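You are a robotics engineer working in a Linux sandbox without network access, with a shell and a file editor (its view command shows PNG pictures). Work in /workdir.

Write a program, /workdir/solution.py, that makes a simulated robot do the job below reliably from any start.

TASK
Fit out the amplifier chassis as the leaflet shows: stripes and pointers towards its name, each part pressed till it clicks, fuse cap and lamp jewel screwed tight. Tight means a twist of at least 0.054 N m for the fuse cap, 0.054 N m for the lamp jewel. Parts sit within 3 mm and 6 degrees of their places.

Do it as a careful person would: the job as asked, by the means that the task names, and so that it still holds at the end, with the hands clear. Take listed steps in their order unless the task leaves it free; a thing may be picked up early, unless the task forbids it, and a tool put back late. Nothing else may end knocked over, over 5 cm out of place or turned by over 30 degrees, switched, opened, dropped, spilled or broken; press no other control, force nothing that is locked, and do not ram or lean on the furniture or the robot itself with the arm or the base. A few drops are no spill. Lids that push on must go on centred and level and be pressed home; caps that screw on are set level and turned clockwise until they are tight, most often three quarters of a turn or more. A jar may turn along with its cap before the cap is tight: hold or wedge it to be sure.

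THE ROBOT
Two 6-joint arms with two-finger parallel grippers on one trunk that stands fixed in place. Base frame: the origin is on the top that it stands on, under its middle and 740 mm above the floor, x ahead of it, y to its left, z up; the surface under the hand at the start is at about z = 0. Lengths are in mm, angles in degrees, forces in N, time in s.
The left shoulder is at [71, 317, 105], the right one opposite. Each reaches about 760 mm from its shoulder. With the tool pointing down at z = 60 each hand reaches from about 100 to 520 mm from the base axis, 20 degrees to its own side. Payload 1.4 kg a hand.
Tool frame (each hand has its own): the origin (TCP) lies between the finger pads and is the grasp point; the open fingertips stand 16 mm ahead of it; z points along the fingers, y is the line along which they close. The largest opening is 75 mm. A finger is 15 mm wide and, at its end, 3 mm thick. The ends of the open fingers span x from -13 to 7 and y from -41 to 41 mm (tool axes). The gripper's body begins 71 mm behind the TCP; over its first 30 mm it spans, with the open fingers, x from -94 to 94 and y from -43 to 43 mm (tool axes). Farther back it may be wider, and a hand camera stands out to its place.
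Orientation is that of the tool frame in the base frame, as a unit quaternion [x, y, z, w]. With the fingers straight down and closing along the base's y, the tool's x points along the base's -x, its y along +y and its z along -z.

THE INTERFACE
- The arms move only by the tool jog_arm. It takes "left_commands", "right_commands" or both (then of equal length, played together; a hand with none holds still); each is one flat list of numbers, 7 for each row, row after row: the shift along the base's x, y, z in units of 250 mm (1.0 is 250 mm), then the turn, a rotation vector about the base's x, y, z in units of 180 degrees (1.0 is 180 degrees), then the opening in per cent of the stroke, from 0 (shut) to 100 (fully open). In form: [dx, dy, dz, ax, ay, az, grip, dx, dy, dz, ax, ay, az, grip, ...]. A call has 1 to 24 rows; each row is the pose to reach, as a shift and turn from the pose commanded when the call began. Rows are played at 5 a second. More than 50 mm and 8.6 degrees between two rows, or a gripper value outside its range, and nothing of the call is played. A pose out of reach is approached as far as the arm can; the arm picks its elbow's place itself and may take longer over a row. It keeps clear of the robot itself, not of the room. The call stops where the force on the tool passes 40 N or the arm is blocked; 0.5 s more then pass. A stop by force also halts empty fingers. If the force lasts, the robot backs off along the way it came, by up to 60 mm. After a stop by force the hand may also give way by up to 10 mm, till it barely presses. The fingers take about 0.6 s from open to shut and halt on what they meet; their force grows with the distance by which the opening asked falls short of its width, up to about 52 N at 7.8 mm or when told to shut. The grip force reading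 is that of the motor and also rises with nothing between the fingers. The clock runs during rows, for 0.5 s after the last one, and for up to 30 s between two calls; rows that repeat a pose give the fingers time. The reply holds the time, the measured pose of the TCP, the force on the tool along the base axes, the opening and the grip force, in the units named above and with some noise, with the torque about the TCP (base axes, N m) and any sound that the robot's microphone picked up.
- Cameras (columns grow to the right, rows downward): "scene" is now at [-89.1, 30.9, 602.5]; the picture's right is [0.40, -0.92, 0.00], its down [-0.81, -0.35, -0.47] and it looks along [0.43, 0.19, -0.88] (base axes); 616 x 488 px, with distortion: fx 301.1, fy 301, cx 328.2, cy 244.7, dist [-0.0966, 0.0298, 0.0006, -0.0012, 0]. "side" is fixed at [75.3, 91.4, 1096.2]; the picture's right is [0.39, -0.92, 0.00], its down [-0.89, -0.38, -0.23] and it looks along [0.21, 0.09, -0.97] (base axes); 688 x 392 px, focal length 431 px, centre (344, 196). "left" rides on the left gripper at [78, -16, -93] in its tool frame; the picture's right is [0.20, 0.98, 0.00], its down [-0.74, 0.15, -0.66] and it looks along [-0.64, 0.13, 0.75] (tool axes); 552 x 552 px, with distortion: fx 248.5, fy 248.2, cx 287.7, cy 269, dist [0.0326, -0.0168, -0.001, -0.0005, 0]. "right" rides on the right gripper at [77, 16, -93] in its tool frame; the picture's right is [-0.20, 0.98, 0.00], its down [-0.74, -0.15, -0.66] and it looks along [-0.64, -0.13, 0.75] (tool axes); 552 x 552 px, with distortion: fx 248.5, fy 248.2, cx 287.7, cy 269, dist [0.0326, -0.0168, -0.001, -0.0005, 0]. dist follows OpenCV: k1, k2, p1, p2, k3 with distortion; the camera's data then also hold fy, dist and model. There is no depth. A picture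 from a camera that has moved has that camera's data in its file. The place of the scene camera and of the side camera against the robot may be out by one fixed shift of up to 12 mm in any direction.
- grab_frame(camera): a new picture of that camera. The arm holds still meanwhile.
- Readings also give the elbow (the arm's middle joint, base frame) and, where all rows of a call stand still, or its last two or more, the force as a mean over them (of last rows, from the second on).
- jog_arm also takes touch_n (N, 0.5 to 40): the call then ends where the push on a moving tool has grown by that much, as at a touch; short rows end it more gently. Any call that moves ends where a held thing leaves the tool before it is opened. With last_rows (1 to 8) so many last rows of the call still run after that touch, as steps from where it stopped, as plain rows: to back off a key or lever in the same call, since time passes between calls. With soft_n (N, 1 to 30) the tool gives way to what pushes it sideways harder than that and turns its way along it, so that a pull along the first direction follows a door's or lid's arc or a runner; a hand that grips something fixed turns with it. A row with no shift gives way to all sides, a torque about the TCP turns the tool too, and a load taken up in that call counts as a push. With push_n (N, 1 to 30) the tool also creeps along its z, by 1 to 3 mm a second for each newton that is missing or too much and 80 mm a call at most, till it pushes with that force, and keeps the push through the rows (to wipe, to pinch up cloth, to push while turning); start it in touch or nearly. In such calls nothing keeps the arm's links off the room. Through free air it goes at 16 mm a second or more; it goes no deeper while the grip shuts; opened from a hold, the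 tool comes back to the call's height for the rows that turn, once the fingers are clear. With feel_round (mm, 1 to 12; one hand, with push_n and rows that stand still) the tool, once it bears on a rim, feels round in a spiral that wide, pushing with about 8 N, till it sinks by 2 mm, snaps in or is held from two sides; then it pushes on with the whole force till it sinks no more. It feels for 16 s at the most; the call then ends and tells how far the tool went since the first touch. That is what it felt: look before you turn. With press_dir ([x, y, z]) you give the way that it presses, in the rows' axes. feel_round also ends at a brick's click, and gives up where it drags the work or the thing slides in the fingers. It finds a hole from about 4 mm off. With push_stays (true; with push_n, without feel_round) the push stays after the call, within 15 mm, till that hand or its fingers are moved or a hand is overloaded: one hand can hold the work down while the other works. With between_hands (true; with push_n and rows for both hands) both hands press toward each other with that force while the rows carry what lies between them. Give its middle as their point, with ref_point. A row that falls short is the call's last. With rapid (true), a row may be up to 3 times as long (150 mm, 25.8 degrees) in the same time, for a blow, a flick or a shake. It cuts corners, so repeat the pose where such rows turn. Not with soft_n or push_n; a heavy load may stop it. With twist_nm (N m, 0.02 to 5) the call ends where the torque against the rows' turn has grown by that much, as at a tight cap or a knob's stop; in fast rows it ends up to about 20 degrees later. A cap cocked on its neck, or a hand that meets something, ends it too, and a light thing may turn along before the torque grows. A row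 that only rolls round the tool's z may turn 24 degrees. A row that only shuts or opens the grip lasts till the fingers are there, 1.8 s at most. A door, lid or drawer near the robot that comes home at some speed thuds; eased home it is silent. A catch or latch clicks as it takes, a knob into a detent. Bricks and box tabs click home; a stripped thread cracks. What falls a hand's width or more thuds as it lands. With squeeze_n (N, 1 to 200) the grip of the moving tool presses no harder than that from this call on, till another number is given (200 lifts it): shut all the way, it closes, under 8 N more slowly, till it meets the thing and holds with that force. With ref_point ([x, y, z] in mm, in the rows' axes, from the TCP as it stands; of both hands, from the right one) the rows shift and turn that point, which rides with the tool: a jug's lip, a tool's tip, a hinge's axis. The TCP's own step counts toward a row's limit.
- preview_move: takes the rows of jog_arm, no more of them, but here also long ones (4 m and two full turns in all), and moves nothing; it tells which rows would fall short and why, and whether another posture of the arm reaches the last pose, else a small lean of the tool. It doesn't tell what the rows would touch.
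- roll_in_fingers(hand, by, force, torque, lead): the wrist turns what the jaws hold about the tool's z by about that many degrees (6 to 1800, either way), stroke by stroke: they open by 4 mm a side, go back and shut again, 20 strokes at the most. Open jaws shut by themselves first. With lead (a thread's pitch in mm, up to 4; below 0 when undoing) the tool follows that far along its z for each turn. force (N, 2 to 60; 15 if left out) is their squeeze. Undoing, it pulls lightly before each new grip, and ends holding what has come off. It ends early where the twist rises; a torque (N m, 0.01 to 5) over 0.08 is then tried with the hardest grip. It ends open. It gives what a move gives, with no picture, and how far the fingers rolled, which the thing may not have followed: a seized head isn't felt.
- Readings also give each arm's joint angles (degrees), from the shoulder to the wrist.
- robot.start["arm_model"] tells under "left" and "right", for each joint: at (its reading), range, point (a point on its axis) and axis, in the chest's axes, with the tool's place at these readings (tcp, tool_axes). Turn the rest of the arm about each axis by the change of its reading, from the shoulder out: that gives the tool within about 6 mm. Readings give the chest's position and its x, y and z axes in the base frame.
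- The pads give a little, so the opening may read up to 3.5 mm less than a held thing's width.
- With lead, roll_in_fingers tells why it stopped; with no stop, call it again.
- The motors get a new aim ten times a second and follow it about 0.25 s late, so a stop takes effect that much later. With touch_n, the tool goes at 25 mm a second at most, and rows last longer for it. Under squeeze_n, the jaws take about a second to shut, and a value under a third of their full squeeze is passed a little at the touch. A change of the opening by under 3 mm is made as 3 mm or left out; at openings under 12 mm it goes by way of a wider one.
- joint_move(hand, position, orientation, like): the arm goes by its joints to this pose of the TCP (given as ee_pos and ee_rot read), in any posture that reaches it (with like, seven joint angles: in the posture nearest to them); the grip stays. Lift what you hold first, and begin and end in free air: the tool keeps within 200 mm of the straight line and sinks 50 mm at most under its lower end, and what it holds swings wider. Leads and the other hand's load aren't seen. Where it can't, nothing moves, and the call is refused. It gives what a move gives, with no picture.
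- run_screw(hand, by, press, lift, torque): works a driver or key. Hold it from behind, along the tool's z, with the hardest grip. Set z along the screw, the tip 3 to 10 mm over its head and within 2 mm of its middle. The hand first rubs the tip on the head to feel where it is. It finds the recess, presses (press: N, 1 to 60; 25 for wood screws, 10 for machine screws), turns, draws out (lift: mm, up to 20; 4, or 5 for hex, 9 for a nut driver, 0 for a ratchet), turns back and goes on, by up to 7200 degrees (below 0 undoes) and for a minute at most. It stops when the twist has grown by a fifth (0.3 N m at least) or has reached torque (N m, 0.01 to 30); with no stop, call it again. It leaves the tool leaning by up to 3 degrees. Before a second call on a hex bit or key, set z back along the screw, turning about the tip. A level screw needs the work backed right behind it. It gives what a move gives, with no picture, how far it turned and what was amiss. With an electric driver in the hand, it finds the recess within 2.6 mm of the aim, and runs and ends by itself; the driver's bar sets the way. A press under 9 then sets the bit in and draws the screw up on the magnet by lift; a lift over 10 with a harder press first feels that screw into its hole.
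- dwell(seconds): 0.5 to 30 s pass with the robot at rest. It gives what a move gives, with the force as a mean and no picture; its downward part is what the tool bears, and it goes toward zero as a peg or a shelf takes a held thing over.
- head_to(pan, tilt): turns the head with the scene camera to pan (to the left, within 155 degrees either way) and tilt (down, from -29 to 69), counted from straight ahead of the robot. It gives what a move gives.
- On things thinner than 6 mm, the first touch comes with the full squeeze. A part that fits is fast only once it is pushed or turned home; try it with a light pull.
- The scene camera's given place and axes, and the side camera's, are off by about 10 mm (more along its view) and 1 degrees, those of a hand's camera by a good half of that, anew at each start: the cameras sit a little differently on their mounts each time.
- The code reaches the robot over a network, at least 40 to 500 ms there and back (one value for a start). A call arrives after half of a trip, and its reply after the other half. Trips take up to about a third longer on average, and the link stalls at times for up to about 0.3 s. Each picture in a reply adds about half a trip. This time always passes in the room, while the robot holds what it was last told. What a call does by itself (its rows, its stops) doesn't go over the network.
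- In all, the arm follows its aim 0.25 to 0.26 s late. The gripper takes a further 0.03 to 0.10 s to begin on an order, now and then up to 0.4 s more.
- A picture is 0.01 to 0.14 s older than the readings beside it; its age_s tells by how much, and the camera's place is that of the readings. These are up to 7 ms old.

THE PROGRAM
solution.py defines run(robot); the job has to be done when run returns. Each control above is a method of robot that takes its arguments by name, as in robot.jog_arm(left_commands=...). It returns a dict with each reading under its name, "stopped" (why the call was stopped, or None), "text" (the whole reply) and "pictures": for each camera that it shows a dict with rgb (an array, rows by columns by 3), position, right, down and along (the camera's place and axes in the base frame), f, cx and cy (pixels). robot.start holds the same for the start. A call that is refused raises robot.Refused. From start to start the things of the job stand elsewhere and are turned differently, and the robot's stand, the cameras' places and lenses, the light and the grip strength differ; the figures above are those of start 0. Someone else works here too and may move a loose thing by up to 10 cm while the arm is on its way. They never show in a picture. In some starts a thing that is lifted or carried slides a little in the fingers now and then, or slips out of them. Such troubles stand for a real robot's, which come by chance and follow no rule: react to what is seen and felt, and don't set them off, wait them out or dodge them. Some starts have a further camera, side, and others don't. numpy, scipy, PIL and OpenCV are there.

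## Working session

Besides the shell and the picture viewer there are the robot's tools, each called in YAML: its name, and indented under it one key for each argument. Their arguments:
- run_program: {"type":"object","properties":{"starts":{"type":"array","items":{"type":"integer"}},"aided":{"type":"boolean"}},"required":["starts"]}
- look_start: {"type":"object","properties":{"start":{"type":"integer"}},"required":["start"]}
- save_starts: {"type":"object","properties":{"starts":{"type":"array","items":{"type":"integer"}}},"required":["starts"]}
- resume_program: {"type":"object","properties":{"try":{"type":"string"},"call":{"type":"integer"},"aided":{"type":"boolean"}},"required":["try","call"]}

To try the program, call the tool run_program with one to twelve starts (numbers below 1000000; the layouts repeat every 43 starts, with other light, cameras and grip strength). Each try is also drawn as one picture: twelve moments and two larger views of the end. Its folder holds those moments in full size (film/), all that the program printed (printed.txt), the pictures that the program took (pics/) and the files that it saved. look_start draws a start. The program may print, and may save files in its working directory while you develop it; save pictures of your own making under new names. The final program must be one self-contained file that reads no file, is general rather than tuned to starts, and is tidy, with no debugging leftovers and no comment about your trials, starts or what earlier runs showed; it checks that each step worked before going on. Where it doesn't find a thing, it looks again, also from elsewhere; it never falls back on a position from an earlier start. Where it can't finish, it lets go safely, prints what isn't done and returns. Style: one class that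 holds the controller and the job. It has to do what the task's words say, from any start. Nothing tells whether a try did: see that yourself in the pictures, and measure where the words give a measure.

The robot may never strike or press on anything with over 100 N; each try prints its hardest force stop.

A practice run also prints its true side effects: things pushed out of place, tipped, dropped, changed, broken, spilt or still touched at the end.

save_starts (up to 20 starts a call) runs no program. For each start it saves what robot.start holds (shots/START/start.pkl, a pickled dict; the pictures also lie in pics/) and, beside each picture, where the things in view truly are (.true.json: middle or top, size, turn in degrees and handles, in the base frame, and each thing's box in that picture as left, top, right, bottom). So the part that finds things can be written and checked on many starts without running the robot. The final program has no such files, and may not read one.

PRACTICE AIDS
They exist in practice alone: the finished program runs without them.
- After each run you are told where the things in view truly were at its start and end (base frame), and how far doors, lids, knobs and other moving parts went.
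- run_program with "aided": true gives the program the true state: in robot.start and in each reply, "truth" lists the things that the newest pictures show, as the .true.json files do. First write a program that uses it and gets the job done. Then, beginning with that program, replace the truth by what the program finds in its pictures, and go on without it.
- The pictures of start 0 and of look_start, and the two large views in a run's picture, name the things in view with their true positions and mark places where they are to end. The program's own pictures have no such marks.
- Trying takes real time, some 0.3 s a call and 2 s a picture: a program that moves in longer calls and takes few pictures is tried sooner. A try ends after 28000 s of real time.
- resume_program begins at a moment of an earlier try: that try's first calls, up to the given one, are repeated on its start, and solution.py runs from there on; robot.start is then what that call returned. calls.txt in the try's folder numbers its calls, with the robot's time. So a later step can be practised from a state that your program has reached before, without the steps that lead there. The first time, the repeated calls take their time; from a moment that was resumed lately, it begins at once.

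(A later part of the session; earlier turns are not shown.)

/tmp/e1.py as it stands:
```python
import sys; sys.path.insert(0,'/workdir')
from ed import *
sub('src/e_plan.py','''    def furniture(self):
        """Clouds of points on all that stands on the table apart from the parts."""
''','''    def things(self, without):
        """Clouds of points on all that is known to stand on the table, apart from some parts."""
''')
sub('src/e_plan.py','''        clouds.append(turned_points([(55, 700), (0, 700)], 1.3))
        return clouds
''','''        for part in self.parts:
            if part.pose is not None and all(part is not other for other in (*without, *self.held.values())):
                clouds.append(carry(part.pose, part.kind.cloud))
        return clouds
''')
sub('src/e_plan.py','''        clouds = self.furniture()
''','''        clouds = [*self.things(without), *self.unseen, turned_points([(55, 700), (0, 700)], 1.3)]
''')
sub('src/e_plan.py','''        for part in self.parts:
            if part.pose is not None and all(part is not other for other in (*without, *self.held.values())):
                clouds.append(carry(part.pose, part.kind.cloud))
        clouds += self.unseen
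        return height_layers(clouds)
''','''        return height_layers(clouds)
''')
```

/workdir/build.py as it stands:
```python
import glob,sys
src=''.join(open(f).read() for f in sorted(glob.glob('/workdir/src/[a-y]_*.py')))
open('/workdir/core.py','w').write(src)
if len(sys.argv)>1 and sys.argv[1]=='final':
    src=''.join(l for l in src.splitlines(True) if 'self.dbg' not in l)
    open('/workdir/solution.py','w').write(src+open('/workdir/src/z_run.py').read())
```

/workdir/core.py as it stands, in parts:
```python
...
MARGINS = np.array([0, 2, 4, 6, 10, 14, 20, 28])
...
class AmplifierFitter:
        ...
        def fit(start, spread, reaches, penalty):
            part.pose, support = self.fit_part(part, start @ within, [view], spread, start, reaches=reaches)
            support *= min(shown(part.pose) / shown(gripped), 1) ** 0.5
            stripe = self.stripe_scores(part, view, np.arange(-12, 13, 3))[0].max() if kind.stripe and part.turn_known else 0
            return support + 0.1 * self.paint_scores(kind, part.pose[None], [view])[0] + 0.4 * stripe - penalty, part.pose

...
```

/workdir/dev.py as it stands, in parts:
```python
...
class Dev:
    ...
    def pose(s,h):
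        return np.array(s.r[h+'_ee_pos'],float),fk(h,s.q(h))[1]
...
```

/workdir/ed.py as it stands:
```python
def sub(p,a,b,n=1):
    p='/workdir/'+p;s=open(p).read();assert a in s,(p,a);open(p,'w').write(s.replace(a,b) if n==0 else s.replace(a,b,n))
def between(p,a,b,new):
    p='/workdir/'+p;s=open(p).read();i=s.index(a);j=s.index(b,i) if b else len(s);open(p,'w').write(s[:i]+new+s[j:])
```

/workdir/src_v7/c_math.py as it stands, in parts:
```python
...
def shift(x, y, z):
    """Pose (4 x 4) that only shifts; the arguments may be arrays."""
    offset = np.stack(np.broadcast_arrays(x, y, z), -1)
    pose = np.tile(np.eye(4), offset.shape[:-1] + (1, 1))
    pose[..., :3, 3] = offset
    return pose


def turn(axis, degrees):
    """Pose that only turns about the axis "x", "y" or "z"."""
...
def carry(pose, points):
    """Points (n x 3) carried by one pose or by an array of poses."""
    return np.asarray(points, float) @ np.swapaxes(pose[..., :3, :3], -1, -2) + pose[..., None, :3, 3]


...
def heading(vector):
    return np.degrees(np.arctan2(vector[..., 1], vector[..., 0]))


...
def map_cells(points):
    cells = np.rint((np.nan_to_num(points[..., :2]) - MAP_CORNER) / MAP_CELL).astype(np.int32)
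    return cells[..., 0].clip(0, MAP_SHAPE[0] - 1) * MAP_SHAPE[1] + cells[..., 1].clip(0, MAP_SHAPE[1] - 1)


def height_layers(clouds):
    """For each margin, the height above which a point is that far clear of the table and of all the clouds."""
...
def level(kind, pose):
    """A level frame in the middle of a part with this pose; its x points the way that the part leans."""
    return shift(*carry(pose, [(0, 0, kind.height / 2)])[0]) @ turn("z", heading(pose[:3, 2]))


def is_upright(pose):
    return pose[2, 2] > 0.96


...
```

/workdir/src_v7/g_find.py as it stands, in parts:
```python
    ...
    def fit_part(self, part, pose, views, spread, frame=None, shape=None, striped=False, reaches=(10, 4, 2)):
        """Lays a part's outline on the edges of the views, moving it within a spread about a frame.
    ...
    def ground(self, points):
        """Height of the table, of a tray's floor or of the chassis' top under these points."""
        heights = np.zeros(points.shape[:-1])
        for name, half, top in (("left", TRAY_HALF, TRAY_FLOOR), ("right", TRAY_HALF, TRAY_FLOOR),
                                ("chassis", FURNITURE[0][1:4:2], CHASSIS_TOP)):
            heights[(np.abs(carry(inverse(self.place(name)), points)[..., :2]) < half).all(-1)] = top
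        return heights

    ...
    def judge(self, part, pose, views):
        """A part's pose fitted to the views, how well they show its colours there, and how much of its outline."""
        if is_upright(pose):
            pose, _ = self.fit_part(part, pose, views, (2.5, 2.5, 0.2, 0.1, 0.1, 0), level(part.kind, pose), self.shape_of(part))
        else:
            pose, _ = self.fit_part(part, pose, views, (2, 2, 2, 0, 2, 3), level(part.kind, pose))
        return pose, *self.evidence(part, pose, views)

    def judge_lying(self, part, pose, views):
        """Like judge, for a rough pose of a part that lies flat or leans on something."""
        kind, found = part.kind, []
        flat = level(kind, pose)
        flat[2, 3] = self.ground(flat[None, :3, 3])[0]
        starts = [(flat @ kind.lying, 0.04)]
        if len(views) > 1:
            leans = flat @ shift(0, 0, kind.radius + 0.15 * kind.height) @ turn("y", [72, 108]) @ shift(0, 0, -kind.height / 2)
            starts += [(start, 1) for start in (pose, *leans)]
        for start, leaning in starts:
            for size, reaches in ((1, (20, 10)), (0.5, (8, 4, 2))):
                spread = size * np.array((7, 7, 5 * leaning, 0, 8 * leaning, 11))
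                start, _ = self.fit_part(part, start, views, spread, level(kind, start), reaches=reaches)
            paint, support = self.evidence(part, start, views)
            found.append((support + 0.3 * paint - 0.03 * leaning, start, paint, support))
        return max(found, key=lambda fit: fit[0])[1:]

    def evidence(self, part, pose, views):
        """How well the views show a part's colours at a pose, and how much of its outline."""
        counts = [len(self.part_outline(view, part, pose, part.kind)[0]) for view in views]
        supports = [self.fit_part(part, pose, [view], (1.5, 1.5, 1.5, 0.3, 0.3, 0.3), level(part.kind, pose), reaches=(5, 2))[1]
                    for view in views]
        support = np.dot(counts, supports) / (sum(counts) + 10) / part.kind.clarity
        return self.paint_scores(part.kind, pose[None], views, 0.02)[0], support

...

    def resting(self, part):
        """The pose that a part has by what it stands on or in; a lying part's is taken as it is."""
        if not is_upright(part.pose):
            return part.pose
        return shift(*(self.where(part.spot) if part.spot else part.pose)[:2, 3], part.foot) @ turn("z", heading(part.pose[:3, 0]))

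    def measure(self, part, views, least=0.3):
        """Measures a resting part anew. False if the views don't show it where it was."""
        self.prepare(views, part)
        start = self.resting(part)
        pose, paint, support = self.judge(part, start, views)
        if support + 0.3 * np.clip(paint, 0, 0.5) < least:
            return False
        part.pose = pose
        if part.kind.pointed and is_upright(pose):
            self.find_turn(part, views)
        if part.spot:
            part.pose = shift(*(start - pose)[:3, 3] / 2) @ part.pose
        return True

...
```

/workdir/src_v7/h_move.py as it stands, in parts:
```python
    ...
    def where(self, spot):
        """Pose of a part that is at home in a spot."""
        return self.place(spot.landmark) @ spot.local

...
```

```bash
cd /workdir && cat >> /tmp/e1.py <<'EOF'
sub('src/g_find.py','(2, 2, 2, 0, 2, 3), level(part.kind, pose))','(2, 2, 1, 0, 1, 3), level(part.kind, pose))')
between('src/g_find.py','    def judge_lying(','    def evidence(','''    def laid_flat(self, kind, pose):
        """The pose in which a part lies flat on the ground, about where it has this pose."""
        frame = level(kind, pose)
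        frame[2, 3] = self.ground(frame[None, :3, 3])[0]
        return frame @ kind.lying

    def is_propped(self, part, pose):
        """Whether a part at this pose is close to anything that it could lean on."""
        points = carry(pose, part.kind.hull)
        tops = height_layers(self.things([part]))[2][map_cells(points)]
        return (tops > np.maximum(points[:, 2], self.ground(points) + MARGINS[2] + 2)).any()

    def judge_lying(self, part, pose, views):
        """Like judge, for a rough pose of a part that lies flat or leans on something."""
        kind, found = part.kind, []
        flat = self.laid_flat(kind, pose)
        starts = [(flat, 0.04)]
        if len(views) > 1:
            leans = shift(0, 0, 0.15 * kind.height) @ level(kind, flat) @ turn("y", [72, 108]) @ shift(0, 0, -kind.height / 2)
            starts += [(start, 1) for start in (pose, *leans)]
        for start, leaning in starts:
            for size, reaches in ((1, (20, 10)), (0.5, (8, 4, 2))):
                spread = size * np.array((7, 7, 5 * leaning, 0, 8 * leaning, 11))
                start, _ = self.fit_part(part, start, views, spread, level(kind, start), reaches=reaches)
            paint, support = self.evidence(part, start, views)
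            doubt = 0 if leaning < 1 else 0.03 if self.is_propped(part, start) else 0.2
            found.append((support + 0.3 * paint - doubt, start, paint, support))
        return max(found, key=lambda fit: fit[0])[1:]

''')
between('src/g_find.py','    def resting(','    def measure(','''    def resting(self, part):
        """The pose that a part has by what it stands on or in; if it lies, it lies flat unless it clearly leans."""
        if is_upright(part.pose):
            return shift(*(self.where(part.spot) if part.spot else part.pose)[:2, 3], part.foot) @ turn("z", heading(part.pose[:3, 0]))
        flat, ends = self.laid_flat(part.kind, part.pose), [(0, 0, 0), (0, 0, part.kind.height)]
        if (carry(part.pose, ends) - carry(flat, ends))[:, 2].max() < 4:
            return flat
        points = carry(part.pose, part.kind.hull)
        return shift(0, 0, max((self.ground(points) - points[:, 2]).max(), 0)) @ part.pose

''')
EOF
python3 /tmp/e1.py && python3 build.py && (time python3 t54.py) 2>&1 | tail -70
```

```text
38:10/56 power T73 old [0.1 -1.8 0.1] t73.0 new [0.1 -1.8 0.1] t73
38:10/65 recti T93 old [-0.9 0.9 -0.9] t85.8 new [-0.9 0.9 -0.9] t86
38:10/224 power T92 old [-1.6 3.7 -0.6] t91.5 new [-1.6 3.7 -0.6] t91
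38:11/51 filte T90 old [-1.6 1.3 0.9] t90.1 new [-1.6 1.3 0.9] t90
38:11/59 recti T86 old [-0.2 1.3 0.0] t81.6 new [-0.2 1.3 -0.0] t82
38:15/49 recti T86 old [-1.7 -0.1 4.9] t81.8 new [-1.4 -1.0 -0.1] t86
38:16/51 power T92 old [2.8 1.0 0.7] t91.2 new [2.8 1.0 0.6] t91
38:16/60 recti T86 old [-0.8 0.2 -0.5] t85.5 new [-0.8 0.2 -0.5] t86
38:18/53 recti T86 old [0.1 -0.6 -0.7] t85.7 new [0.1 -0.6 -0.7] t86
38:42/50 filte T103 old [-3.1 0.6 0.7] t103.5 new [-3.1 0.6 0.7] t103
38:42/58 power T92 old [-2.9 1.7 -0.6] t90.4 new [-2.9 1.6 -0.6] t90
38:42/66 recti T101 old [-0.7 -0.0 -0.3] t98.6 new [-0.7 -0.0 -0.4] t99
40:88/52 recti T86 old [1.5 0.3 2.0] t81.9 new [1.5 0.3 2.1] t82
40:89/742 fuse  T24 old [0.6 -0.7 0.3] t110.4 new [0.9 -0.5 1.0] t101
40:90/52 recti T86 old [1.3 1.1 0.5] t86.0 new [1.3 1.1 0.5] t86
40:91/52 filte T90 old [2.1 0.7 0.9] t89.4 new [2.1 0.7 0.9] t89
40:91/61 recti T86 old [2.2 0.2 -0.5] t85.3 new [2.2 0.2 -0.5] t85
40:92/51 recti T97 old [-1.0 0.8 2.1] t93.5 new [-1.0 0.8 2.1] t93
46:93/50 filte T90 old [-1.7 0.2 1.2] t89.7 new [-1.8 0.2 1.1] t90
46:94/51 filte T90 old [-1.0 0.3 1.4] t90.0 new [-1.0 0.3 1.4] t90
46:94/59 power T92 old [-1.4 0.5 0.1] t91.4 new [0.1 0.3 -0.3] t96
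46:95/52 filte T90 old [-1.7 0.3 1.0] t89.8 new [-1.7 0.3 1.1] t90
46:96/53 power T73 old [5.8 -3.8 -10.4] t93.2 new [-0.5 1.1 1.9] t74
46:96/62 recti T93 old [-2.0 1.3 -1.2] t86.2 new [-2.0 1.3 -1.2] t86
46:97/51 filte T90 old [-1.5 -0.5 3.2] t91.6 new [-1.5 -0.5 3.2] t92
46:97/59 recti T86 old [0.1 1.3 -0.5] t86.0 new [0.0 1.3 -0.5] t86
46:97/201 filte T93 old [1.7 -0.2 1.5] t94.2 new [1.7 -0.2 1.5] t94
47:100/51 filte T90 old [-1.2 -0.0 1.3] t90.2 new [-1.2 -0.0 1.3] t90
47:101/48 recti T86 old [-2.8 1.8 2.3] t82.9 new [-2.3 1.4 0.3] t86
47:102/55 power T92 old [1.9 2.1 -0.5] t91.1 new [1.9 2.1 -0.4] t91
47:102/63 recti T86 old [-1.5 -0.3 -1.0] t85.6 new [-1.5 -0.3 -1.0] t86
47:104/52 recti T86 old [-0.1 -0.9 -0.1] t85.9 new [-0.0 -0.9 -0.1] t86
47:99/49 recti T86 old [1.4 -0.9 0.6] t85.5 new [1.4 -0.9 0.6] t86

real	4m25.929s
user	8m33.541s
sys	0m1.838s
```

```bash
cd /workdir && cat res.sh && ./res.sh 47 267 101 "A.most=30;A.drops={'preamp valve':[4],'valve shield':[4],'glass fuse':[3],'lamp jewel':[4],'fuse cap':[4]}" && cat solution.py
```

```text
#!/bin/bash
# res.sh run call [start] [python statements]
cat > /workdir/solution.py <<F
import sys; sys.path.insert(0,'/workdir')
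from devjob import *
def run(robot):
    A=restored($((10#$1)),$2,robot,${3:-None});A.count=0
    ${4:-pass}
    A.go(A.fit_out)
F
import sys; sys.path.insert(0,'/workdir')
from devjob import *
def run(robot):
    A=restored(47,267,robot,101);A.count=0
    A.most=30;A.drops={'preamp valve':[4],'valve shield':[4],'glass fuse':[3],'lamp jewel':[4],'fuse cap':[4]}
    A.go(A.fit_out)
```

resume_program:
  try: "047_start101"
  call: 267
  aided: true

```text
start 101: the program ran to its end; ended at 6039 s after 1755 calls; force stops 0; side effects: none; picture: runs/049_start101/film.png
truly, at the start (base frame, mm): filter capacitor middle [340.0, 390.0, 44.0], turned -87.0 degrees; filter capacitor middle [340.0, 230.0, 44.0], turned -80.0 degrees; rectifier valve middle [339.0, 569.0, 19.0], turned 130.0 degrees; power valve middle [417.0, 310.0, 51.0], turned -97.0 degrees; power valve middle [417.0, 230.0, 51.0], turned -95.0 degrees; preamp valve middle [263.0, 390.0, 38.0], turned -81.0 degrees; preamp valve middle [263.0, 310.0, 38.0], turned -102.0 degrees; preamp valve middle [263.0, 230.0, 38.0], turned -82.0 degrees; valve shield middle [417.0, -230.0, 37.0], turned -83.0 degrees; valve shield middle [417.0, -310.0, 37.0], turned -91.0 degrees; valve shield middle [417.0, -390.0, 37.0], turned -95.0 degrees; control knob middle [340.0, -230.0, 15.0], turned -95.0 degrees; control knob middle [340.0, -310.0, 15.0], turned -96.0 degrees; control knob middle [340.0, -390.0, 15.0], turned -91.0 degrees; fuse cap middle [263.0, -310.0, 18.0], turned -90.0 degrees; lamp jewel middle [263.0, -390.0, 15.0], turned -90.0 degrees
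truly, at the end (base frame, mm): filter capacitor middle [412.0, 31.0, 87.0], turned -89.0 degrees; filter capacitor middle [411.0, -31.0, 87.0], turned -90.0 degrees; rectifier valve middle [340.0, 108.0, 99.0], turned -89.0 degrees; power valve middle [340.0, 40.0, 94.0], turned -90.0 degrees; power valve middle [340.0, -28.0, 94.0], turned -90.0 degrees; preamp valve middle [270.0, 122.0, 81.0], turned -91.0 degrees; preamp valve middle [270.0, 70.0, 81.0], turned -90.0 degrees; preamp valve middle [270.0, 18.0, 81.0], turned -89.0 degrees; valve shield middle [441.0, -231.0, 19.0], turned 11.0 degrees; valve shield middle [270.0, 122.0, 80.0], turned 156.0 degrees; valve shield middle [270.0, 70.0, 80.0], turned -14.0 degrees; control knob middle [340.0, -230.0, 15.0], turned -95.0 degrees; control knob middle [340.0, -310.0, 15.0], turned -96.0 degrees; control knob middle [381.0, -280.0, 15.0], turned -79.0 degrees; fuse cap middle [263.0, -310.0, 18.0], turned -90.0 degrees; lamp jewel middle [299.0, -99.0, 58.0], turned -57.0 degrees
dropped on purpose
a preamp valve is not where it was
dropped on purpose
dropped on purpose
no hand can bring a valve shield to its place
no hand can bring a valve shield to its place
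no hand can bring a valve shield to its place
a valve shield is not to be found
a valve shield is not to be found
no hand can bring a valve shield to its place
a valve shield is not to be found
no hand can bring a valve shield to its place
no hand can bring a valve shield to its place
a valve shield is not to be found
no hand can bring a valve shield to its place
the right hand did not get hold of a valve shield
no hand can bring a valve shield to its place
no hand can bring a valve shield to its place
a valve shield is not to be found
no hand can bring a valve shield to its place
a valve shield is not to be found
no hand can bring a valve shield to its place
a valve shield is not to be found
no hand can bring a valve shield to its place
done 10
```

```bash
cd /workdir && cat lg.sh; W=190 ./lg.sh '049_start101$' | head -150
```

```text
#!/bin/bash
d=$(ls -d /workdir/runs/* | grep "runs/${1:-}" | tail -1); sed 's/ wob .*//; s/preamp valve/pre/; s/valve shield/shield/; s/control knob/knob/; s/filter capacitor/cap/; s/rectifier valve/rect/; s/power valve/power/; s/glass fuse/fuse/; s/lamp jewel/jewel/; s/measure/m/; s/  */ /g; s/ tilt 0.[01] / /;s/true yaw/T/; s/-0\.0/0/g; s/\.0\b//g' $d/log.txt | cut -c1-${W:-200}
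 267 660s === seat 5 pre cpu 0
 271 666s m True 0.47 0.40 pre at [-76.8 230.2 -41] yaw 7.1 | err [0.1 0.2 0] T 8 tilt 0 foot -41 known marks 3
 275 673s m True 0.52 0.35 pre at [-77 310.1 -41] yaw -12.1 | err [0 0.1 0] T -12 tilt 0 foot -41 known marks 7
 279 680s m True 0.63 0.40 pre at [-76.9 390.5 -41] yaw 9 | err [0.1 0.5 0] T 9 tilt 0 foot -41 known marks 0
 279 680s plan pre [-76.7 230.2 -41] left cost 5.3 tilt 20 az 10 h 37 yaw 0 final 0.3s
 279 680s plan pre [-76.9 310.1 -41] left cost 5.7 tilt 20 az -20 h 37 yaw 0 final 0.3s
 279 680s plan pre [-76.9 390.5 -41] left cost 5.3 tilt 20 az 10 h 37 yaw 0 final 0.3s
 279 680s PICK left pre at [-76.9 390.5 -41] yaw 9 | err [0.1 0.5 0] T 9 tilt 0 foot -41
 284 695s m True 0.41 0.33 pre at [-76.8 390.6 -41] yaw 9.3 | err [0.2 0.6 0] T 9 tilt 0 foot -41 known marks 0
 287 701s m True 0.29 0.41 pre at [-76.8 390.5 -41] yaw 9.4 | err [0.3 0.5 0] T 9 tilt 0 foot -41 known marks 0
 290 708s opening 19.8
 291 710s DROP pre [-10.5 325.4 35.7]
 293 713s SETBACK dropped on purpose
 293 713s === seat 5 pre cpu 5
 293 713s LOCATE pre [-10.3 325.3 35.8]
 301 726s match pre at [-68.7 333 -34.3] yaw -21.7 tilt 90 head -12 | err [1.7 1 -0.3] T -14 tilt 90 foot -48
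 309 745s match pre at [-69.2 332.5 -34.3] yaw 167 tilt 90.1 head -14 | err [0.9 -0.7 -0.4] T -14 tilt 90 foot -48
 309 745s plan pre [-76.7 230.1 -41] left cost 5.5 tilt 20 az 0 h 37 yaw 0 final 0.2s
 309 745s plan pre [-76.9 310 -41] left cost 6.8 tilt 10 az 20 h 38 yaw 0 final 0.2s
 309 745s PICK left pre at [-76.7 230.1 -41] yaw 7.1 | err [0.3 0.1 0] T 8 tilt 0 foot -41
 313 761s m True 0.46 0.32 pre at [-76.9 230.1 -41] yaw 7.1 | err [0 0.1 0] T 8 tilt 0 foot -41 known marks 3
 317 771s m True 0.34 0.48 pre at [-76.8 230.2 -41] yaw 7 | err [0.2 0.2 0] T 8 tilt 0 foot -41 known marks 0
 320 778s opening 19.8
 320 778s PUT [-70 18 2] yaw 0
 324 788s held pre at [-70.1 18.7 34.9] yaw -0.2 tilt 0.2 | err [-0.1 -0.4 -0.1] T 1 tilt 0 foot 35 sup 0.64 0.52 apart 0.5 marks 13
 327 795s held pre at [-70.8 17.4 15.4] yaw 0.2 | err [0.2 0.3 0.4] T 1 tilt 0 foot 15 sup 0.66 0.55 apart 0.7 marks 11
 329 800s lower [0.1 -0.5 6.5] F [0.9 -0.1 2.3]
 329 800s gap [0.1 -0.5 6.5] F [0.9 -0.1 2.3]
 330 803s gap [-0.5 -0.3 4.7] F [-0.4 0.5 7.4]
 331 805s gap [-0.3 0.3 2.6] F [-0.2 0.9 10.2]
 332 807s gap [-0.6 0.5 1.1] F [-0.9 0.6 15.9]
 333 809s ! heard: snap
 333 809s gap [-2 0.8 -2.6] F [0.2 -0.3 19.8]
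 333 809s gap [-2 0.8 -2.6] F [0.2 -0.3 19.8]
 334 812s press True [0.1 -0.3 -0.5]
 336 816s === seat 6 pre cpu 19
 336 816s plan pre [-76.9 310 -41] left cost 6.5 tilt 20 az -20 h 37 yaw 0 final 0.2s
 336 816s PICK left pre at [-76.9 310 -41] yaw -12.1 | err [0.1 0 0] T -12 tilt 0 foot -41
 341 829s m True 0.51 0.59 pre at [-77 310.1 -41.1] yaw -12.1 | err [0 0.1 -0.1] T -12 tilt 0 foot -41 known marks 6
 344 835s m True 0.33 0.34 pre at [-77.1 309.9 -41] yaw -12.1 | err [-0.1 -0.1 0] T -12 tilt 0 foot -41 known marks 2
 347 842s opening 19.8
 347 842s PUT [-70 70 2] yaw 0
 350 850s held pre at [-69.7 70.4 34.7] yaw 0.9 tilt 0.2 | err [0.4 0.4 -0.3] T 1 tilt 0 foot 35 sup 0.66 0.57 apart 2.1 marks 11
 353 856s held pre at [-70.2 69.5 14.7] yaw 0.1 tilt 0.3 | err [0.9 -0.5 -0.3] T 0 tilt 0 foot 15 sup 0.69 0.61 apart 1.6 marks 9
 355 862s lower [0 -0.6 5.4] F [0.1 0.3 3.4]
 355 862s gap [0 -0.6 5.4] F [0.1 0.3 3.4]
 356 864s gap [-0.2 -0.2 4.3] F [-0.1 1.3 7.1]
 357 867s gap [-0.5 0 2.2] F [-0.2 -0.5 11.5]
 358 869s ! heard: snap
 358 869s gap [-1.2 0.9 -2.4] F [-0.3 0.6 13.9]
 358 869s gap [-1.2 0.9 -2.4] F [-0.3 0.6 13.9]
 359 871s press True [0.3 -0.4 -0.7]
 361 875s === seat 7 pre cpu 23
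 361 875s plan pre [-69.2 332.6 -34.3] left cost 46.5 tilt 90 az 0 h 28 yaw 0 via [10.4 300.5 -34.4] 4.1s
 361 875s PICK left pre at [-69.2 332.6 -34.3] yaw 167 tilt 90.1 head -14 | err [0.8 -0.7 -0.4] T -14 tilt 90 foot -48
 366 891s m False 0.06 0.02 pre at [-69.2 332.6 -34.3] yaw 167 tilt 90.1 head -14 | err [-86.6 40.6 -0.4] T 155 tilt 90 foot -48 marks 0
 367 894s SETBACK a pre is not where it was
 367 894s === seat 7 pre cpu 28
 367 894s LOCATE pre [-69.2 332.6 -34.3]
 375 909s match pre at [20.3 216.5 -51.4] yaw 126.9 tilt 47.2 head 136 | err [-41.9 -54.2 2.3] T 155 tilt 90 foot -48
 383 929s match None
 387 939s match pre at [70 272.6 -34.6] yaw -28.5 tilt 90 head 155 | err [-2.2 -0.9 -0.6] T 155 tilt 90 foot -48
 396 962s match pre at [74.8 274.7 -34.7] yaw 156 tilt 89.8 head 157 | err [2.2 0.1 -0.7] T 155 tilt 90 foot -48
 396 962s plan pre [74.8 274.7 -34.7] left cost 34.9 tilt 50 az -180 h 49 yaw 330 via [-77.3 390.1 -41] 0.5s
 396 962s PICK left pre at [74.8 274.7 -34.7] yaw 156 tilt 89.8 head 157 | err [2.2 0.1 -0.7] T 155 tilt 90 foot -48
 400 979s m True 0.45 0.38 pre at [76.3 273.3 -34.1] yaw 155.4 tilt 89.7 head 155 | err [4.1 -0.5 0.1] T 155 tilt 90 foot -48 marks 0
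 404 992s settle [-1.2 -0.6 -0.2] [-0.7 -0.5 -0.5] [-0.1 -0.1 0] q [-4.9 -7 141.2 9.9 72 -26]
 405 992s m True 0.35 0.48 pre at [73.9 274.4 -33.2] yaw -25 tilt 90.8 head 155 | err [1.6 0.6 0.4] T 155 tilt 90 foot -48 marks 0
 408 998s m True 0.32 0.44 pre at [73.1 273.5 -33.1] yaw -25.4 tilt 90.5 head 154 | err [1 0.1 0.7] T 155 tilt 90 foot -48 marks 0
 411 1004s opening 19.5
 411 1004s PUT [-77.4 390.1 -41] yaw 330
 416 1019s held pre at [-77.9 389.8 -10.2] yaw -30.2 tilt 0.3 | err [0.1 -0.3 0.8] T -93 tilt 1 foot -11 sup 0.49 0.62 apart 2 marks 0
 416 1019s holder 0.61 left
 418 1028s lower [4.7 0.2 7.3] F [-0.3 -0.9 3.7]
 419 1030s felt 0.3
 423 1039s held pre at [-77 391 -29] yaw -29.8 | err [0.1 0 1] T -93 tilt 1 foot -30 sup 0.41 0.51 apart 2.1 marks 0
 423 1039s holder 0.18 left
 425 1047s lower [2.6 -0.9 0.3] F [-0.4 -0.9 2.6]
 430 1053s m True 0.59 0.66 pre at [-76.3 391.3 -41] yaw -90 | err [-0.3 1.3 0] T -93 tilt 0 foot -41 known marks 0
 430 1053s === seat 7 pre cpu 57
 430 1053s plan pre [-76.3 391.3 -41] left cost 6.9 tilt 20 az 20 h 37 yaw 0 final 0.2s
 430 1053s PICK left pre at [-76.3 391.3 -41] yaw -90 | err [-0.3 1.3 0] T -93 tilt 0 foot -41
 436 1072s m True 0.68 0.51 pre at [-75.8 389.9 -41.1] yaw -90.3 | err [0.2 -0.1 -0.1] T -93 tilt 0 foot -41 known marks 3
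 440 1082s m True 0.46 0.42 pre at [-75.7 389.3 -41] yaw -90.6 | err [0.3 -0.7 0] T -93 tilt 0 foot -41 known marks 0
 443 1089s opening 19.8
 443 1089s PUT [-70 122 2] yaw 0
 447 1104s settle [1 -1.3 -0.3] [-1.3 -0.4 -0.6] [0.5 -0.6 0.3] q [43.7 -3.4 107.5 66.3 108 60.9]
 448 1104s held pre at [-70 121 35.4] yaw -1.1 tilt 0.2 | err [2 0.1 0.4] T -3 tilt 0 foot 35 sup 0.68 0.55 apart 0.3 marks 5
 451 1111s held pre at [-69.9 121.5 15.2] yaw -0.5 tilt 0.2 | err [1.2 0.5 0.2] T -1 tilt 1 foot 15 sup 0.66 0.53 apart 0.4 marks 4
 453 1117s lower [0.8 -0.8 5.8] F [-0.1 0.9 2.5]
 453 1117s gap [0.8 -0.8 5.8] F [-0.1 0.9 2.5]
 454 1119s gap [0.5 -0.7 4.4] F [-1.1 -0.2 9.2]
 455 1121s gap [0 -0.3 2.6] F [-1.3 0.3 11.8]
 456 1123s gap [-0.6 -0.3 1.6] F [0.1 -0.2 15.8]
 457 1125s ! heard: snap
 457 1125s gap [-1.3 0.3 -2.1] F [0.8 -0.1 19.5]
 457 1125s gap [-1.3 0.3 -2.1] F [0.8 -0.1 19.5]
 458 1128s press True [0.7 -0.8 -0.4]
 460 1132s === seat 8 shield cpu 60
 460 1132s plan shield [77 -230.7 -44.8] right cost 17.7 tilt 10 az 20 h 52 yaw 340 via [-140 -50 -50] 1.0s
 460 1132s plan shield [76.7 -310.4 -44.9] right cost 18 tilt 10 az -50 h 52 yaw 40 via [-140 -70 -50] 1.0s
 460 1132s plan shield [76.6 -390.5 -45.1] right cost 17.9 tilt 10 az -40 h 52 yaw 50 via [-140 -70 -50] 1.0s
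 460 1132s PICK right shield at [77 -230.7 -44.8] yaw -0.1 | err [0 -0.6 0.2] T 7 tilt 0 foot -45
 465 1150s m True 0.59 0.39 shield at [77.5 -230.1 -44.9] yaw -0.1 | err [0.4 0 0.1] T 7 tilt 0 foot -45 marks 0
 468 1157s m True 0.56 0.37 shield at [77.1 -229.8 -45] yaw -0.1 | err [0 0.2 0] T 7 tilt 0 foot -45 marks 0
 471 1162s opening 26.7
 472 1164s DROP shield [94.6 -178.9 64]
 473 1166s ! heard: thud
 474 1167s SETBACK dropped on purpose
 474 1167s === seat 8 shield cpu 65
 474 1167s LOCATE shield [95.5 -178.4 65.6]
 483 1185s match shield at [-12 -461.8 -37.2] yaw -177.5 tilt 90 head 180 | err [-122 -69.8 -24.2] T -5 tilt 0 foot -45
 491 1210s match shield at [-73 -456.5 -37] yaw 146.7 tilt 90 head 0 | err [-119 -64.7 -24.1] T -5 tilt 0 foot -45
 491 1210s plan shield [77.6 -310.2 -44.9] right cost 18.6 tilt 0 az 80 h 38 yaw 80 via [-140 -70 -50] 1.1s
 491 1210s plan shield [77.6 -390.3 -45.1] right cost 19.1 tilt 10 az -10 h 52 yaw 0 via [-140 -70 -50] 1.0s
 491 1210s PICK right shield at [77.6 -310.2 -44.9] yaw 0 | err [0.6 -0.2 0.1] T -1 tilt 0 foot -45
 497 1236s m True 0.39 0.40 shield at [77.2 -309.9 -45.1] yaw 0 | err [0.3 0.1 -0.1] T -1 tilt 0 foot -45 marks 3
 500 1243s m True 0.44 0.34 shield at [76.7 -310.2 -44.9] yaw 0 | err [-0.3 -0.2 0.1] T -1 tilt 0 foot -45 marks 0
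 503 1249s opening 26.7
 503 1249s PUT [-140 -70 -50] yaw 80
 506 1258s held shield at [-140.2 -69.4 -26.4] yaw 80.9 | err [0.8 -0.5 -1.4] T 80 tilt 0 foot -26 sup 0.36 0.32 apart 0.6 marks 5
 509 1265s held shield at [-140.1 -70.3 -46.5] yaw 80.9 | err [0.8 -0.2 -1.5] T 80 tilt 0 foot -46 sup 0.36 0.32 apart 1.4 marks 4
 511 1270s lower [0.2 0.5 -0.9] F [-0.4 1.3 0.1]
 516 1276s m True 0.45 0.40 shield at [-140.4 -69.4 -50] yaw 80.9 | err [0.6 -0.4 0] T 80 tilt 0 foot -50 marks 7
 516 1276s === seat 8 shield cpu 88
 516 1276s plan shield [-140.4 -69.4 -50] left cost 8.9 tilt 10 az -250 h 52 yaw 250 final 0.2s
 516 1276s plan shield [77.5 -390.4 -45.1] right cost 18.6 tilt 20 az -30 h 51 yaw 60 via [-180 -80 -50] 1.1s
 516 1276s PICK left shield at [-140.4 -69.4 -50] yaw 80.9 | err [0.6 -0.4 0] T 80 tilt 0 foot -50
 523 1302s m True 0.60 0.32 shield at [-140 -69.2 -50.1] yaw 80.9 | err [1 -0.2 -0.1] T 80 tilt 0 foot -50 marks 3
 526 1309s m True 0.65 0.37 shield at [-139 -68.3 -49.8] yaw 80.9 | err [2 0.7 0.2] T 80 tilt 0 foot -50 marks 4
 530 1322s settle [-0.4 -0.8 -0.3] [-0.6 -0.4 1.3] [0.1 0.4 -1.2] q [71.2 28.1 84.4 68.1 79.6 -100.3]
 531 1322s m True 0.66 0.36 shield at [-139.1 -68.3 -49.7] yaw 80.9 | err [1.8 0.6 0.3] T 80 tilt 0 foot -50 marks 4
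 534 1328s opening 26.7
 534 1328s PUT [-70 122 -1.5] yaw 250
 539 1344s held shield at [-70 121.9 84.9] yaw -109.8 | err [-1 0 -0.1] T -114 tilt 1 foot 85 sup 0.32 0.29 apart 2.4 marks 9
 543 1355s held shield at [-70.7 121.8 64.6] yaw -110 | err [-1.8 -0.2 -0.4] T -114 tilt 1 foot 64 sup 0.34 0.29 apart 1.9 marks 6
 546 1368s lower [-1.4 -0.1 0.8] F [0.6 -0.6 2.9]
 546 1368s gap [-1.4 -0.1 0.8] F [0.6 -0.6 2.9]
 547 1370s gap [-1.4 0.3 0.3] F [0.6 -0.6 7.2]
 548 1373s gap [-1.2 0.8 -0.1] F [-0.5 -1.4 11.6]
 549 1375s gap [-1.8 0.6 -0.5] F [0.4 -0.1 18]
 550 1377s ! heard: snap
 550 1377s gap [-2.5 1.4 -2.4] F [-1.1 0.5 23.4]
 550 1377s gap [-2.5 1.4 -2.4] F [-1.1 0.5 23.4]
 551 1380s press True [-1.5 -0.4 -0.6]
 553 1383s === seat 9 shield cpu 95
 554 1385s plan shield [77.5 -390.4 -45.1] right cost 11.5 tilt 10 az 0 h 38 yaw 80 final 0.2s
 554 1385s PICK right shield at [77.5 -390.4 -45.1] yaw 0 | err [0.6 -0.4 -0.1] T -5 tilt 0 foot -45
 559 1399s m True 0.59 0.39 shield at [77 -390.1 -45.1] yaw 0 | err [0 -0.1 -0.1] T -5 tilt 0 foot -45 marks 0
 562 1406s m True 0.52 0.33 shield at [76.6 -390.1 -45.1] yaw 0 | err [-0.5 0 -0.1] T -5 tilt 0 foot -45 marks 0
```

```bash
cd /workdir && W=170 ./lg.sh '049_start101$' | awk '$1>=562' | grep -v "gap\|settle\|held\|lower" | head -120
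```

```text
 562 1406s m True 0.52 0.33 shield at [76.6 -390.1 -45.1] yaw 0 | err [-0.5 0 -0.1] T -5 tilt 0 foot -45 marks 0
 565 1412s opening 26.4
 565 1412s PUT [-70 70 -1.5] yaw 80
 581 1458s ! heard: snap
 582 1461s press True [0.6 -1.1 -1]
 584 1465s === seat 10 shield cpu 99
 585 1466s plan shield NONE 0.2s
 585 1466s plan jewel [-75.6 -390.7 -44.8] right cost 9.6 tilt 0 az 10 h 18 yaw 350 via [-40 -220 -45] 0.1s
 585 1466s plan jewel [-75.6 -390.7 -44.8] right cost 9.6 tilt 0 az 0 h 18 yaw 350 via [-90 -270 -45] 0.1s
 585 1466s plan jewel [-75.6 -390.7 -44.8] right cost 9.7 tilt 0 az 20 h 18 yaw 300 via [50 -220 -45] 0.1s
 585 1466s plan jewel [-75.6 -390.7 -44.8] right cost 9.9 tilt 0 az 0 h 18 yaw 340 via [-40 -100 0] 0.1s
 585 1466s plan jewel [-75.6 -390.7 -44.8] right cost 9.8 tilt 0 az 40 h 18 yaw 100 via [-140 -140 -50] 0.1s
 585 1466s plan jewel [-75.6 -390.7 -44.8] right cost 9.7 tilt 0 az 10 h 18 yaw 10 via [40 -290 -45] 0.1s
 585 1466s plan jewel [-75.6 -390.7 -44.8] right cost 9.8 tilt 0 az 40 h 18 yaw 50 via [-160 -210 -50] 0.1s
 585 1466s plan jewel [-75.6 -390.7 -44.8] right cost 9.7 tilt 0 az 60 h 18 yaw 80 via [-140 -70 -50] 0.1s
 585 1466s plan jewel NONE 0.7s
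 585 1466s plan jewel [-75.6 -390.7 -44.8] right cost 15.7 tilt 0 az 40 h 18 yaw 90 via [-140 0 -50] 0.3s
 585 1466s plan jewel [-75.6 -390.7 -44.8] right cost 9.7 tilt 0 az 50 h 18 yaw 0 via [-160 -380 -50] 0.1s
 585 1466s PICK right jewel at [-75.6 -390.7 -44.8] yaw 0 | err [1.4 -0.7 0.2] T 0 tilt 0 foot -45
 589 1480s m True 0.77 0.60 jewel at [-76.2 -390.2 -45] yaw 0 | err [0.8 -0.2 0] T 0 tilt 0 foot -45 marks 0
 592 1486s m True 0.75 0.45 jewel at [-75.4 -390.6 -45] yaw 0 | err [1.6 -0.6 0] T 0 tilt 0 foot -45 marks 0
 595 1492s opening 21.1
 596 1494s DROP jewel [-49.6 -353 15.1]
 598 1498s SETBACK dropped on purpose
 598 1498s === seat 10 shield cpu 103
 598 1498s LOCATE jewel [-49.1 -352.4 15]
 606 1513s match jewel at [-41.5 -355.1 -34.3] yaw -21.4 tilt 89.9
 615 1532s match jewel at [-41.2 -354.8 -34.4] yaw -27.9 tilt 89.7
 615 1532s plan shield NONE 0.2s
 615 1532s plan knob [1.3 -390.6 -44.5] right cost 5.5 tilt 0 az 10 h 23 yaw 0 via [40 -210 -45] 0.1s
 615 1532s plan knob [1.3 -390.6 -44.5] right cost 5.3 tilt 0 az 0 h 23 yaw 340 via [-40 -220 -45] 0.1s
 615 1532s plan knob [1.3 -390.6 -44.5] right cost 5.1 tilt 0 az 60 h 23 yaw 10 via [40 -280 -45] 0.1s
 615 1532s plan knob [1.3 -390.6 -44.5] right cost 5.3 tilt 0 az 0 h 23 yaw 10 via [-40 -290 -45] 0.1s
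 615 1532s plan knob [1.3 -390.6 -44.5] right cost 6.5 tilt 10 az 40 h 23 yaw 260 via [-40 -100 0] 0.1s
 615 1532s plan knob [1.3 -390.6 -44.5] right cost 5.5 tilt 10 az 60 h 23 yaw 90 via [-140 -140 -50] 0.1s
 615 1532s plan knob [1.3 -390.6 -44.5] right cost 5.4 tilt 0 az 40 h 23 yaw 320 via [90 -330 -45] 0.1s
 615 1532s plan knob [1.3 -390.6 -44.5] right cost 5.7 tilt 0 az 60 h 23 yaw 280 via [-160 -210 -50] 0.1s
 615 1532s plan knob [1.3 -390.6 -44.5] right cost 5.4 tilt 0 az 40 h 23 yaw 120 via [-140 -70 -50] 0.1s
 615 1532s plan knob NONE 0.9s
 615 1532s plan knob [1.3 -390.6 -44.5] right cost 9.2 tilt 10 az 20 h 23 yaw 110 via [-140 0 -50] 0.1s
 615 1532s PICK right knob at [1.3 -390.6 -44.5] yaw -1.1 | err [1.3 -0.7 0.5] T -1 tilt 0 foot -45
 619 1548s m True 0.78 0.56 knob at [1.1 -389.4 -45] yaw -1.9 | err [1.1 0.6 0] T -1 tilt 0 foot -45 known marks 0
 622 1554s m True 0.77 0.46 knob at [1.3 -389.7 -45] yaw -1.8 | err [1.3 0.3 0] T -1 tilt 0 foot -45 known marks 0
 625 1560s opening 19.8
 625 1560s PUT [40 -280 -45] yaw 9
 638 1584s m True 0.78 0.58 knob at [41.5 -279.4 -45] yaw 10.2 | err [0.5 0.6 0] T 11 tilt 0 foot -45 known marks 0
 638 1584s === seat 10 shield cpu 118
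 638 1584s plan shield NONE 0.2s
 638 1584s plan jewel [-41.2 -354.9 -34.4] right cost 51.3 tilt 90 az 0 h 8 yaw 0 via [59.8 -310 -34.4] 2.5s
 638 1584s plan jewel [-41.2 -354.9 -34.4] right cost 52.1 tilt 90 az 0 h 8 yaw 0 via [59.8 -310 -34.4] 2.3s
 638 1584s plan jewel [-41.2 -354.9 -34.4] right cost 35.9 tilt 90 az 0 h 8 yaw 0 via [59.8 -310 -34.4] 2.2s
 638 1584s plan jewel [-41.2 -354.9 -34.4] right cost 51.7 tilt 90 az 0 h 8 yaw 0 via [59.8 -310 -34.4] 2.5s
 638 1584s plan jewel [-41.2 -354.9 -34.4] right cost 52 tilt 90 az 0 h 8 yaw 0 via [59.8 -310 -34.4] 2.6s
 638 1584s plan jewel [-41.2 -354.9 -34.4] right cost 51.7 tilt 90 az 0 h 8 yaw 0 via [59.8 -310 -34.4] 2.9s
 638 1584s plan jewel [-41.2 -354.9 -34.4] right cost 52.6 tilt 90 az 0 h 8 yaw 0 via [59.8 -310 -34.4] 2.9s
 638 1584s plan jewel [-41.2 -354.9 -34.4] right cost 51.6 tilt 90 az 0 h 8 yaw 0 via [59.8 -310 -34.4] 2.7s
 638 1584s plan jewel [-41.2 -354.9 -34.4] right cost 51.1 tilt 90 az 0 h 8 yaw 0 via [59.8 -310 -34.4] 2.7s
 638 1584s plan jewel [-41.2 -354.9 -34.4] right cost 36.4 tilt 90 az 0 h 8 yaw 0 via [59.8 -310 -34.4] 2.7s
 638 1584s plan jewel [-41.2 -354.9 -34.4] right cost 57.6 tilt 90 az 0 h 8 yaw 0 via [59.8 -310 -34.4] 2.6s
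 638 1584s PICK right jewel at [-41.2 -354.9 -34.4] yaw -27.9 tilt 89.7
 642 1624s m True 0.74 0.56 jewel at [-41 -357.2 -35] yaw 155.5 tilt 90.2 head -24 | err [1.1 -1.2 -1] T -23 tilt 90 foot -48 marks 0
 645 1631s m True 0.75 0.57 jewel at [-41.2 -357.2 -34.5] yaw -23.6 tilt 89.7 head -24 | err [1 -1.2 -0.5] T -23 tilt 90 foot -48 marks 0
 648 1637s opening 21.4
 648 1637s PUT [59.8 -310 -34.4] yaw 0
 661 1664s m True 0.77 0.60 jewel at [60.8 -310 -35.1] yaw 91.3 tilt 90.1 head -88 | err [0.1 -1 -1.1] T -89 tilt 90 foot -48 marks 0
 661 1664s === seat 10 shield cpu 151
 661 1664s plan shield NONE 0.2s
 661 1664s SETBACK no hand can bring a shield to its place
 661 1664s === seat 10 shield cpu 151
 661 1664s LOCATE shield [-72.7 -456.8 -37]
 669 1682s match shield at [96.6 -194.1 -32.2] yaw -105.3 tilt 90 head -78 | err [2.2 5.5 -1.2] T 101 tilt 90 foot -45
 678 1708s match None
 682 1723s match shield at [90.6 -286.7 -13] yaw -108.1 tilt 96 head 97 | err [-14.5 -23.9 14.6] T 101 tilt 90 foot -45
 691 1749s match None
 695 1764s match None
 699 1782s match None
 703 1803s match None
 708 1828s match None
 712 1846s match None
 716 1866s match None
 720 1884s match None
 724 1903s match None
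 728 1920s match None
 733 1941s match None
 737 1958s match shield at [-69.6 -457 -37.3] yaw 0.1 tilt 89.9 head 0 | err [-142.2 -223.7 -6.2] T 101 tilt 90 foot -45
 745 1982s match shield at [-70.7 -457.9 -37.1] yaw 0.1 tilt 89.9 head 0 | err [-143.4 -224.6 -6] T 101 tilt 90 foot -45
 745 1982s plan shield NONE 0.2s
 745 1982s SETBACK no hand can bring a shield to its place
 745 1982s === seat 10 shield cpu 331
 745 1982s LOCATE shield [-70.7 -457.9 -37.1]
 753 2002s match None
 757 2015s match None
 761 2028s match shield at [-40.7 -452.8 -30] yaw -103.7 tilt 90.3 head 0 | err [-113.3 -219.9 0.8] T 101 tilt 90 foot -45
 769 2054s match None
 773 2065s match None
 777 2083s match None
 782 2103s match None
 786 2117s match None
 790 2133s match None
 794 2146s match shield at [-109.3 -455 -36.4] yaw -178.9 tilt 90.1 head 0 | err [-181.9 -221 -5.5] T 101 tilt 90 foot -45
 802 2174s match None
 806 2186s match None
 810 2201s match None
 814 2214s match None
 819 2232s match shield at [149.6 -500.4 -25.4] yaw 93.5 tilt 99 head -93 | err [42.3 -301.7 0.6] T 101 tilt 90 foot -45
 828 2257s match shield at [152.2 -537.3 -16.5] yaw 87.7 tilt 104.8 head -93 | err [44.3 -337.9 6.4] T 101 tilt 90 foot -45
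 828 2257s plan shield NONE 0.2s
 828 2257s SETBACK no hand can bring a shield to its place
 828 2257s === seat 10 shield cpu 469
 828 2257s LOCATE shield [152.2 -537.3 -16.5]
 837 2276s match None
 842 2291s match None
 846 2303s match None
 850 2316s match None
 854 2332s match None
 859 2353s match shield at [-56.7 -818.1 -37.2] yaw 132.2 tilt 90 head -29 | err [-139.3 -600.4 -6.2] T 101 tilt 90 foot -45
 867 2378s match None
 871 2392s match None
 875 2407s match shield at [147 -541.4 -37.2] yaw -89.1 tilt 90 head -90 | err [40.7 -343.1 -6.1] T 101 tilt 90 foot -45
 884 2429s match None
```

```bash
cd /workdir && cat t44.py rv.py; ls runs/049_start101/pics | head -20
```

```text
from rv import *
import os
import sys
# name run:start:calls ... -> raw crops around the true thing (+ optional outline)
name=sys.argv[1];k=make_kind(name,KINDS[name]);ims=[]
for a in sys.argv[2:]:
    run,st,calls=a.split(':')
    for v in views(int(run),int(st),[int(c) for c in calls.split(',')]):
        t=nearest(v,name);c=carry(v.W,[t['centre']])[0]
        im,pr=vcam(v,c,max(k.height*0.75,22),n=320);im=gain(im,0.7)
        if t['tilt']<2 and os.environ.get('O'):
            P=shift(*c)@shift(0,0,-devjob.HT[name]/2-(1 if name=='valve shield' else 0));e=carry(inverse(P),[v.pose[:3,3]])[0];p,_=body_outline(k,e);p=p[~behind_body(k,p,e)]
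            dots(im,pr(carry(P,p)))
        ims.append(lab(im,f'{st} {v.call} tilt{t["tilt"]} op{v.opening:.0f}'))
grid(ims,4)
"""offline access to the views of a job run"""
from vis import *
import devjob,glob
from devjob import rundir,restored,f1
def views(run,start=None,calls=None):
    d=rundir(run,start);out=[]
    grabs=[int(l.split()[0]) for l in open(d+'/calls.txt') if 'grab_frame' in l]
    pics=sorted((f for f in glob.glob(d+'/pics/*.png') if int(f.split('/')[-1].split('_')[0])),key=lambda f:int(f.split('/')[-1].split('_')[0]))
    name=dict(zip(grabs[::-1],pics[::-1]))
    for w in pickle.load(open(d+'/views.pkl','rb')):
        if calls is not None and w['call'] not in calls: continue
        v=SimpleNamespace(**w);v.rgb=np.ascontiguousarray(cv2.imread(name[v.call])[...,::-1]).astype(np.float32)
        v.grey=v.rgb.mean(2);v.free=np.ones(v.grey.shape,np.float32);v.gradients=gradients(v.rgb)
        c=v.places[0][:3,3];v.W=v.places[0]@shift(-(290 if c[0]<315 else 340),-round(c[1]/50)*50,-50)
        AmplifierFitter.mask_gripper(SimpleNamespace(finger_lines=lambda h,o:AmplifierFitter.finger_lines(None,h,o)),v)
        out.append(v)
    return out
def state(run,v,start=None):
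    cks=sorted(int(f.split('ck')[-1][:-4]) for f in glob.glob(rundir(run,start)+'/ck*.pkl'))
    A=restored(run,max([c for c in cks if c<=v.call] or cks[:1]),None,start);A.places=list(v.places);A.truth=v.truth
    for p,(n,pose,sunk) in zip(A.parts,v.parts): p.pose=pose;p.sunk=sunk
    return A
def nearest(v,name):
    ts=[t for t in v.truth if t['name']==name]
    return min(ts,key=lambda t:np.linalg.norm(carry(v.W,[t['centre']])[0]-v.tool[:3,3]))
1002_right.json
1002_right.png
1007_right.json
1007_right.png
1011_right.json
1011_right.png
1015_right.json
1015_right.png
1020_right.json
1020_right.png
1024_right.json
1024_right.png
1028_right.json
1028_right.png
1032_right.json
1032_right.png
1036_right.json
1036_right.png
1040_right.json
1040_right.png
```

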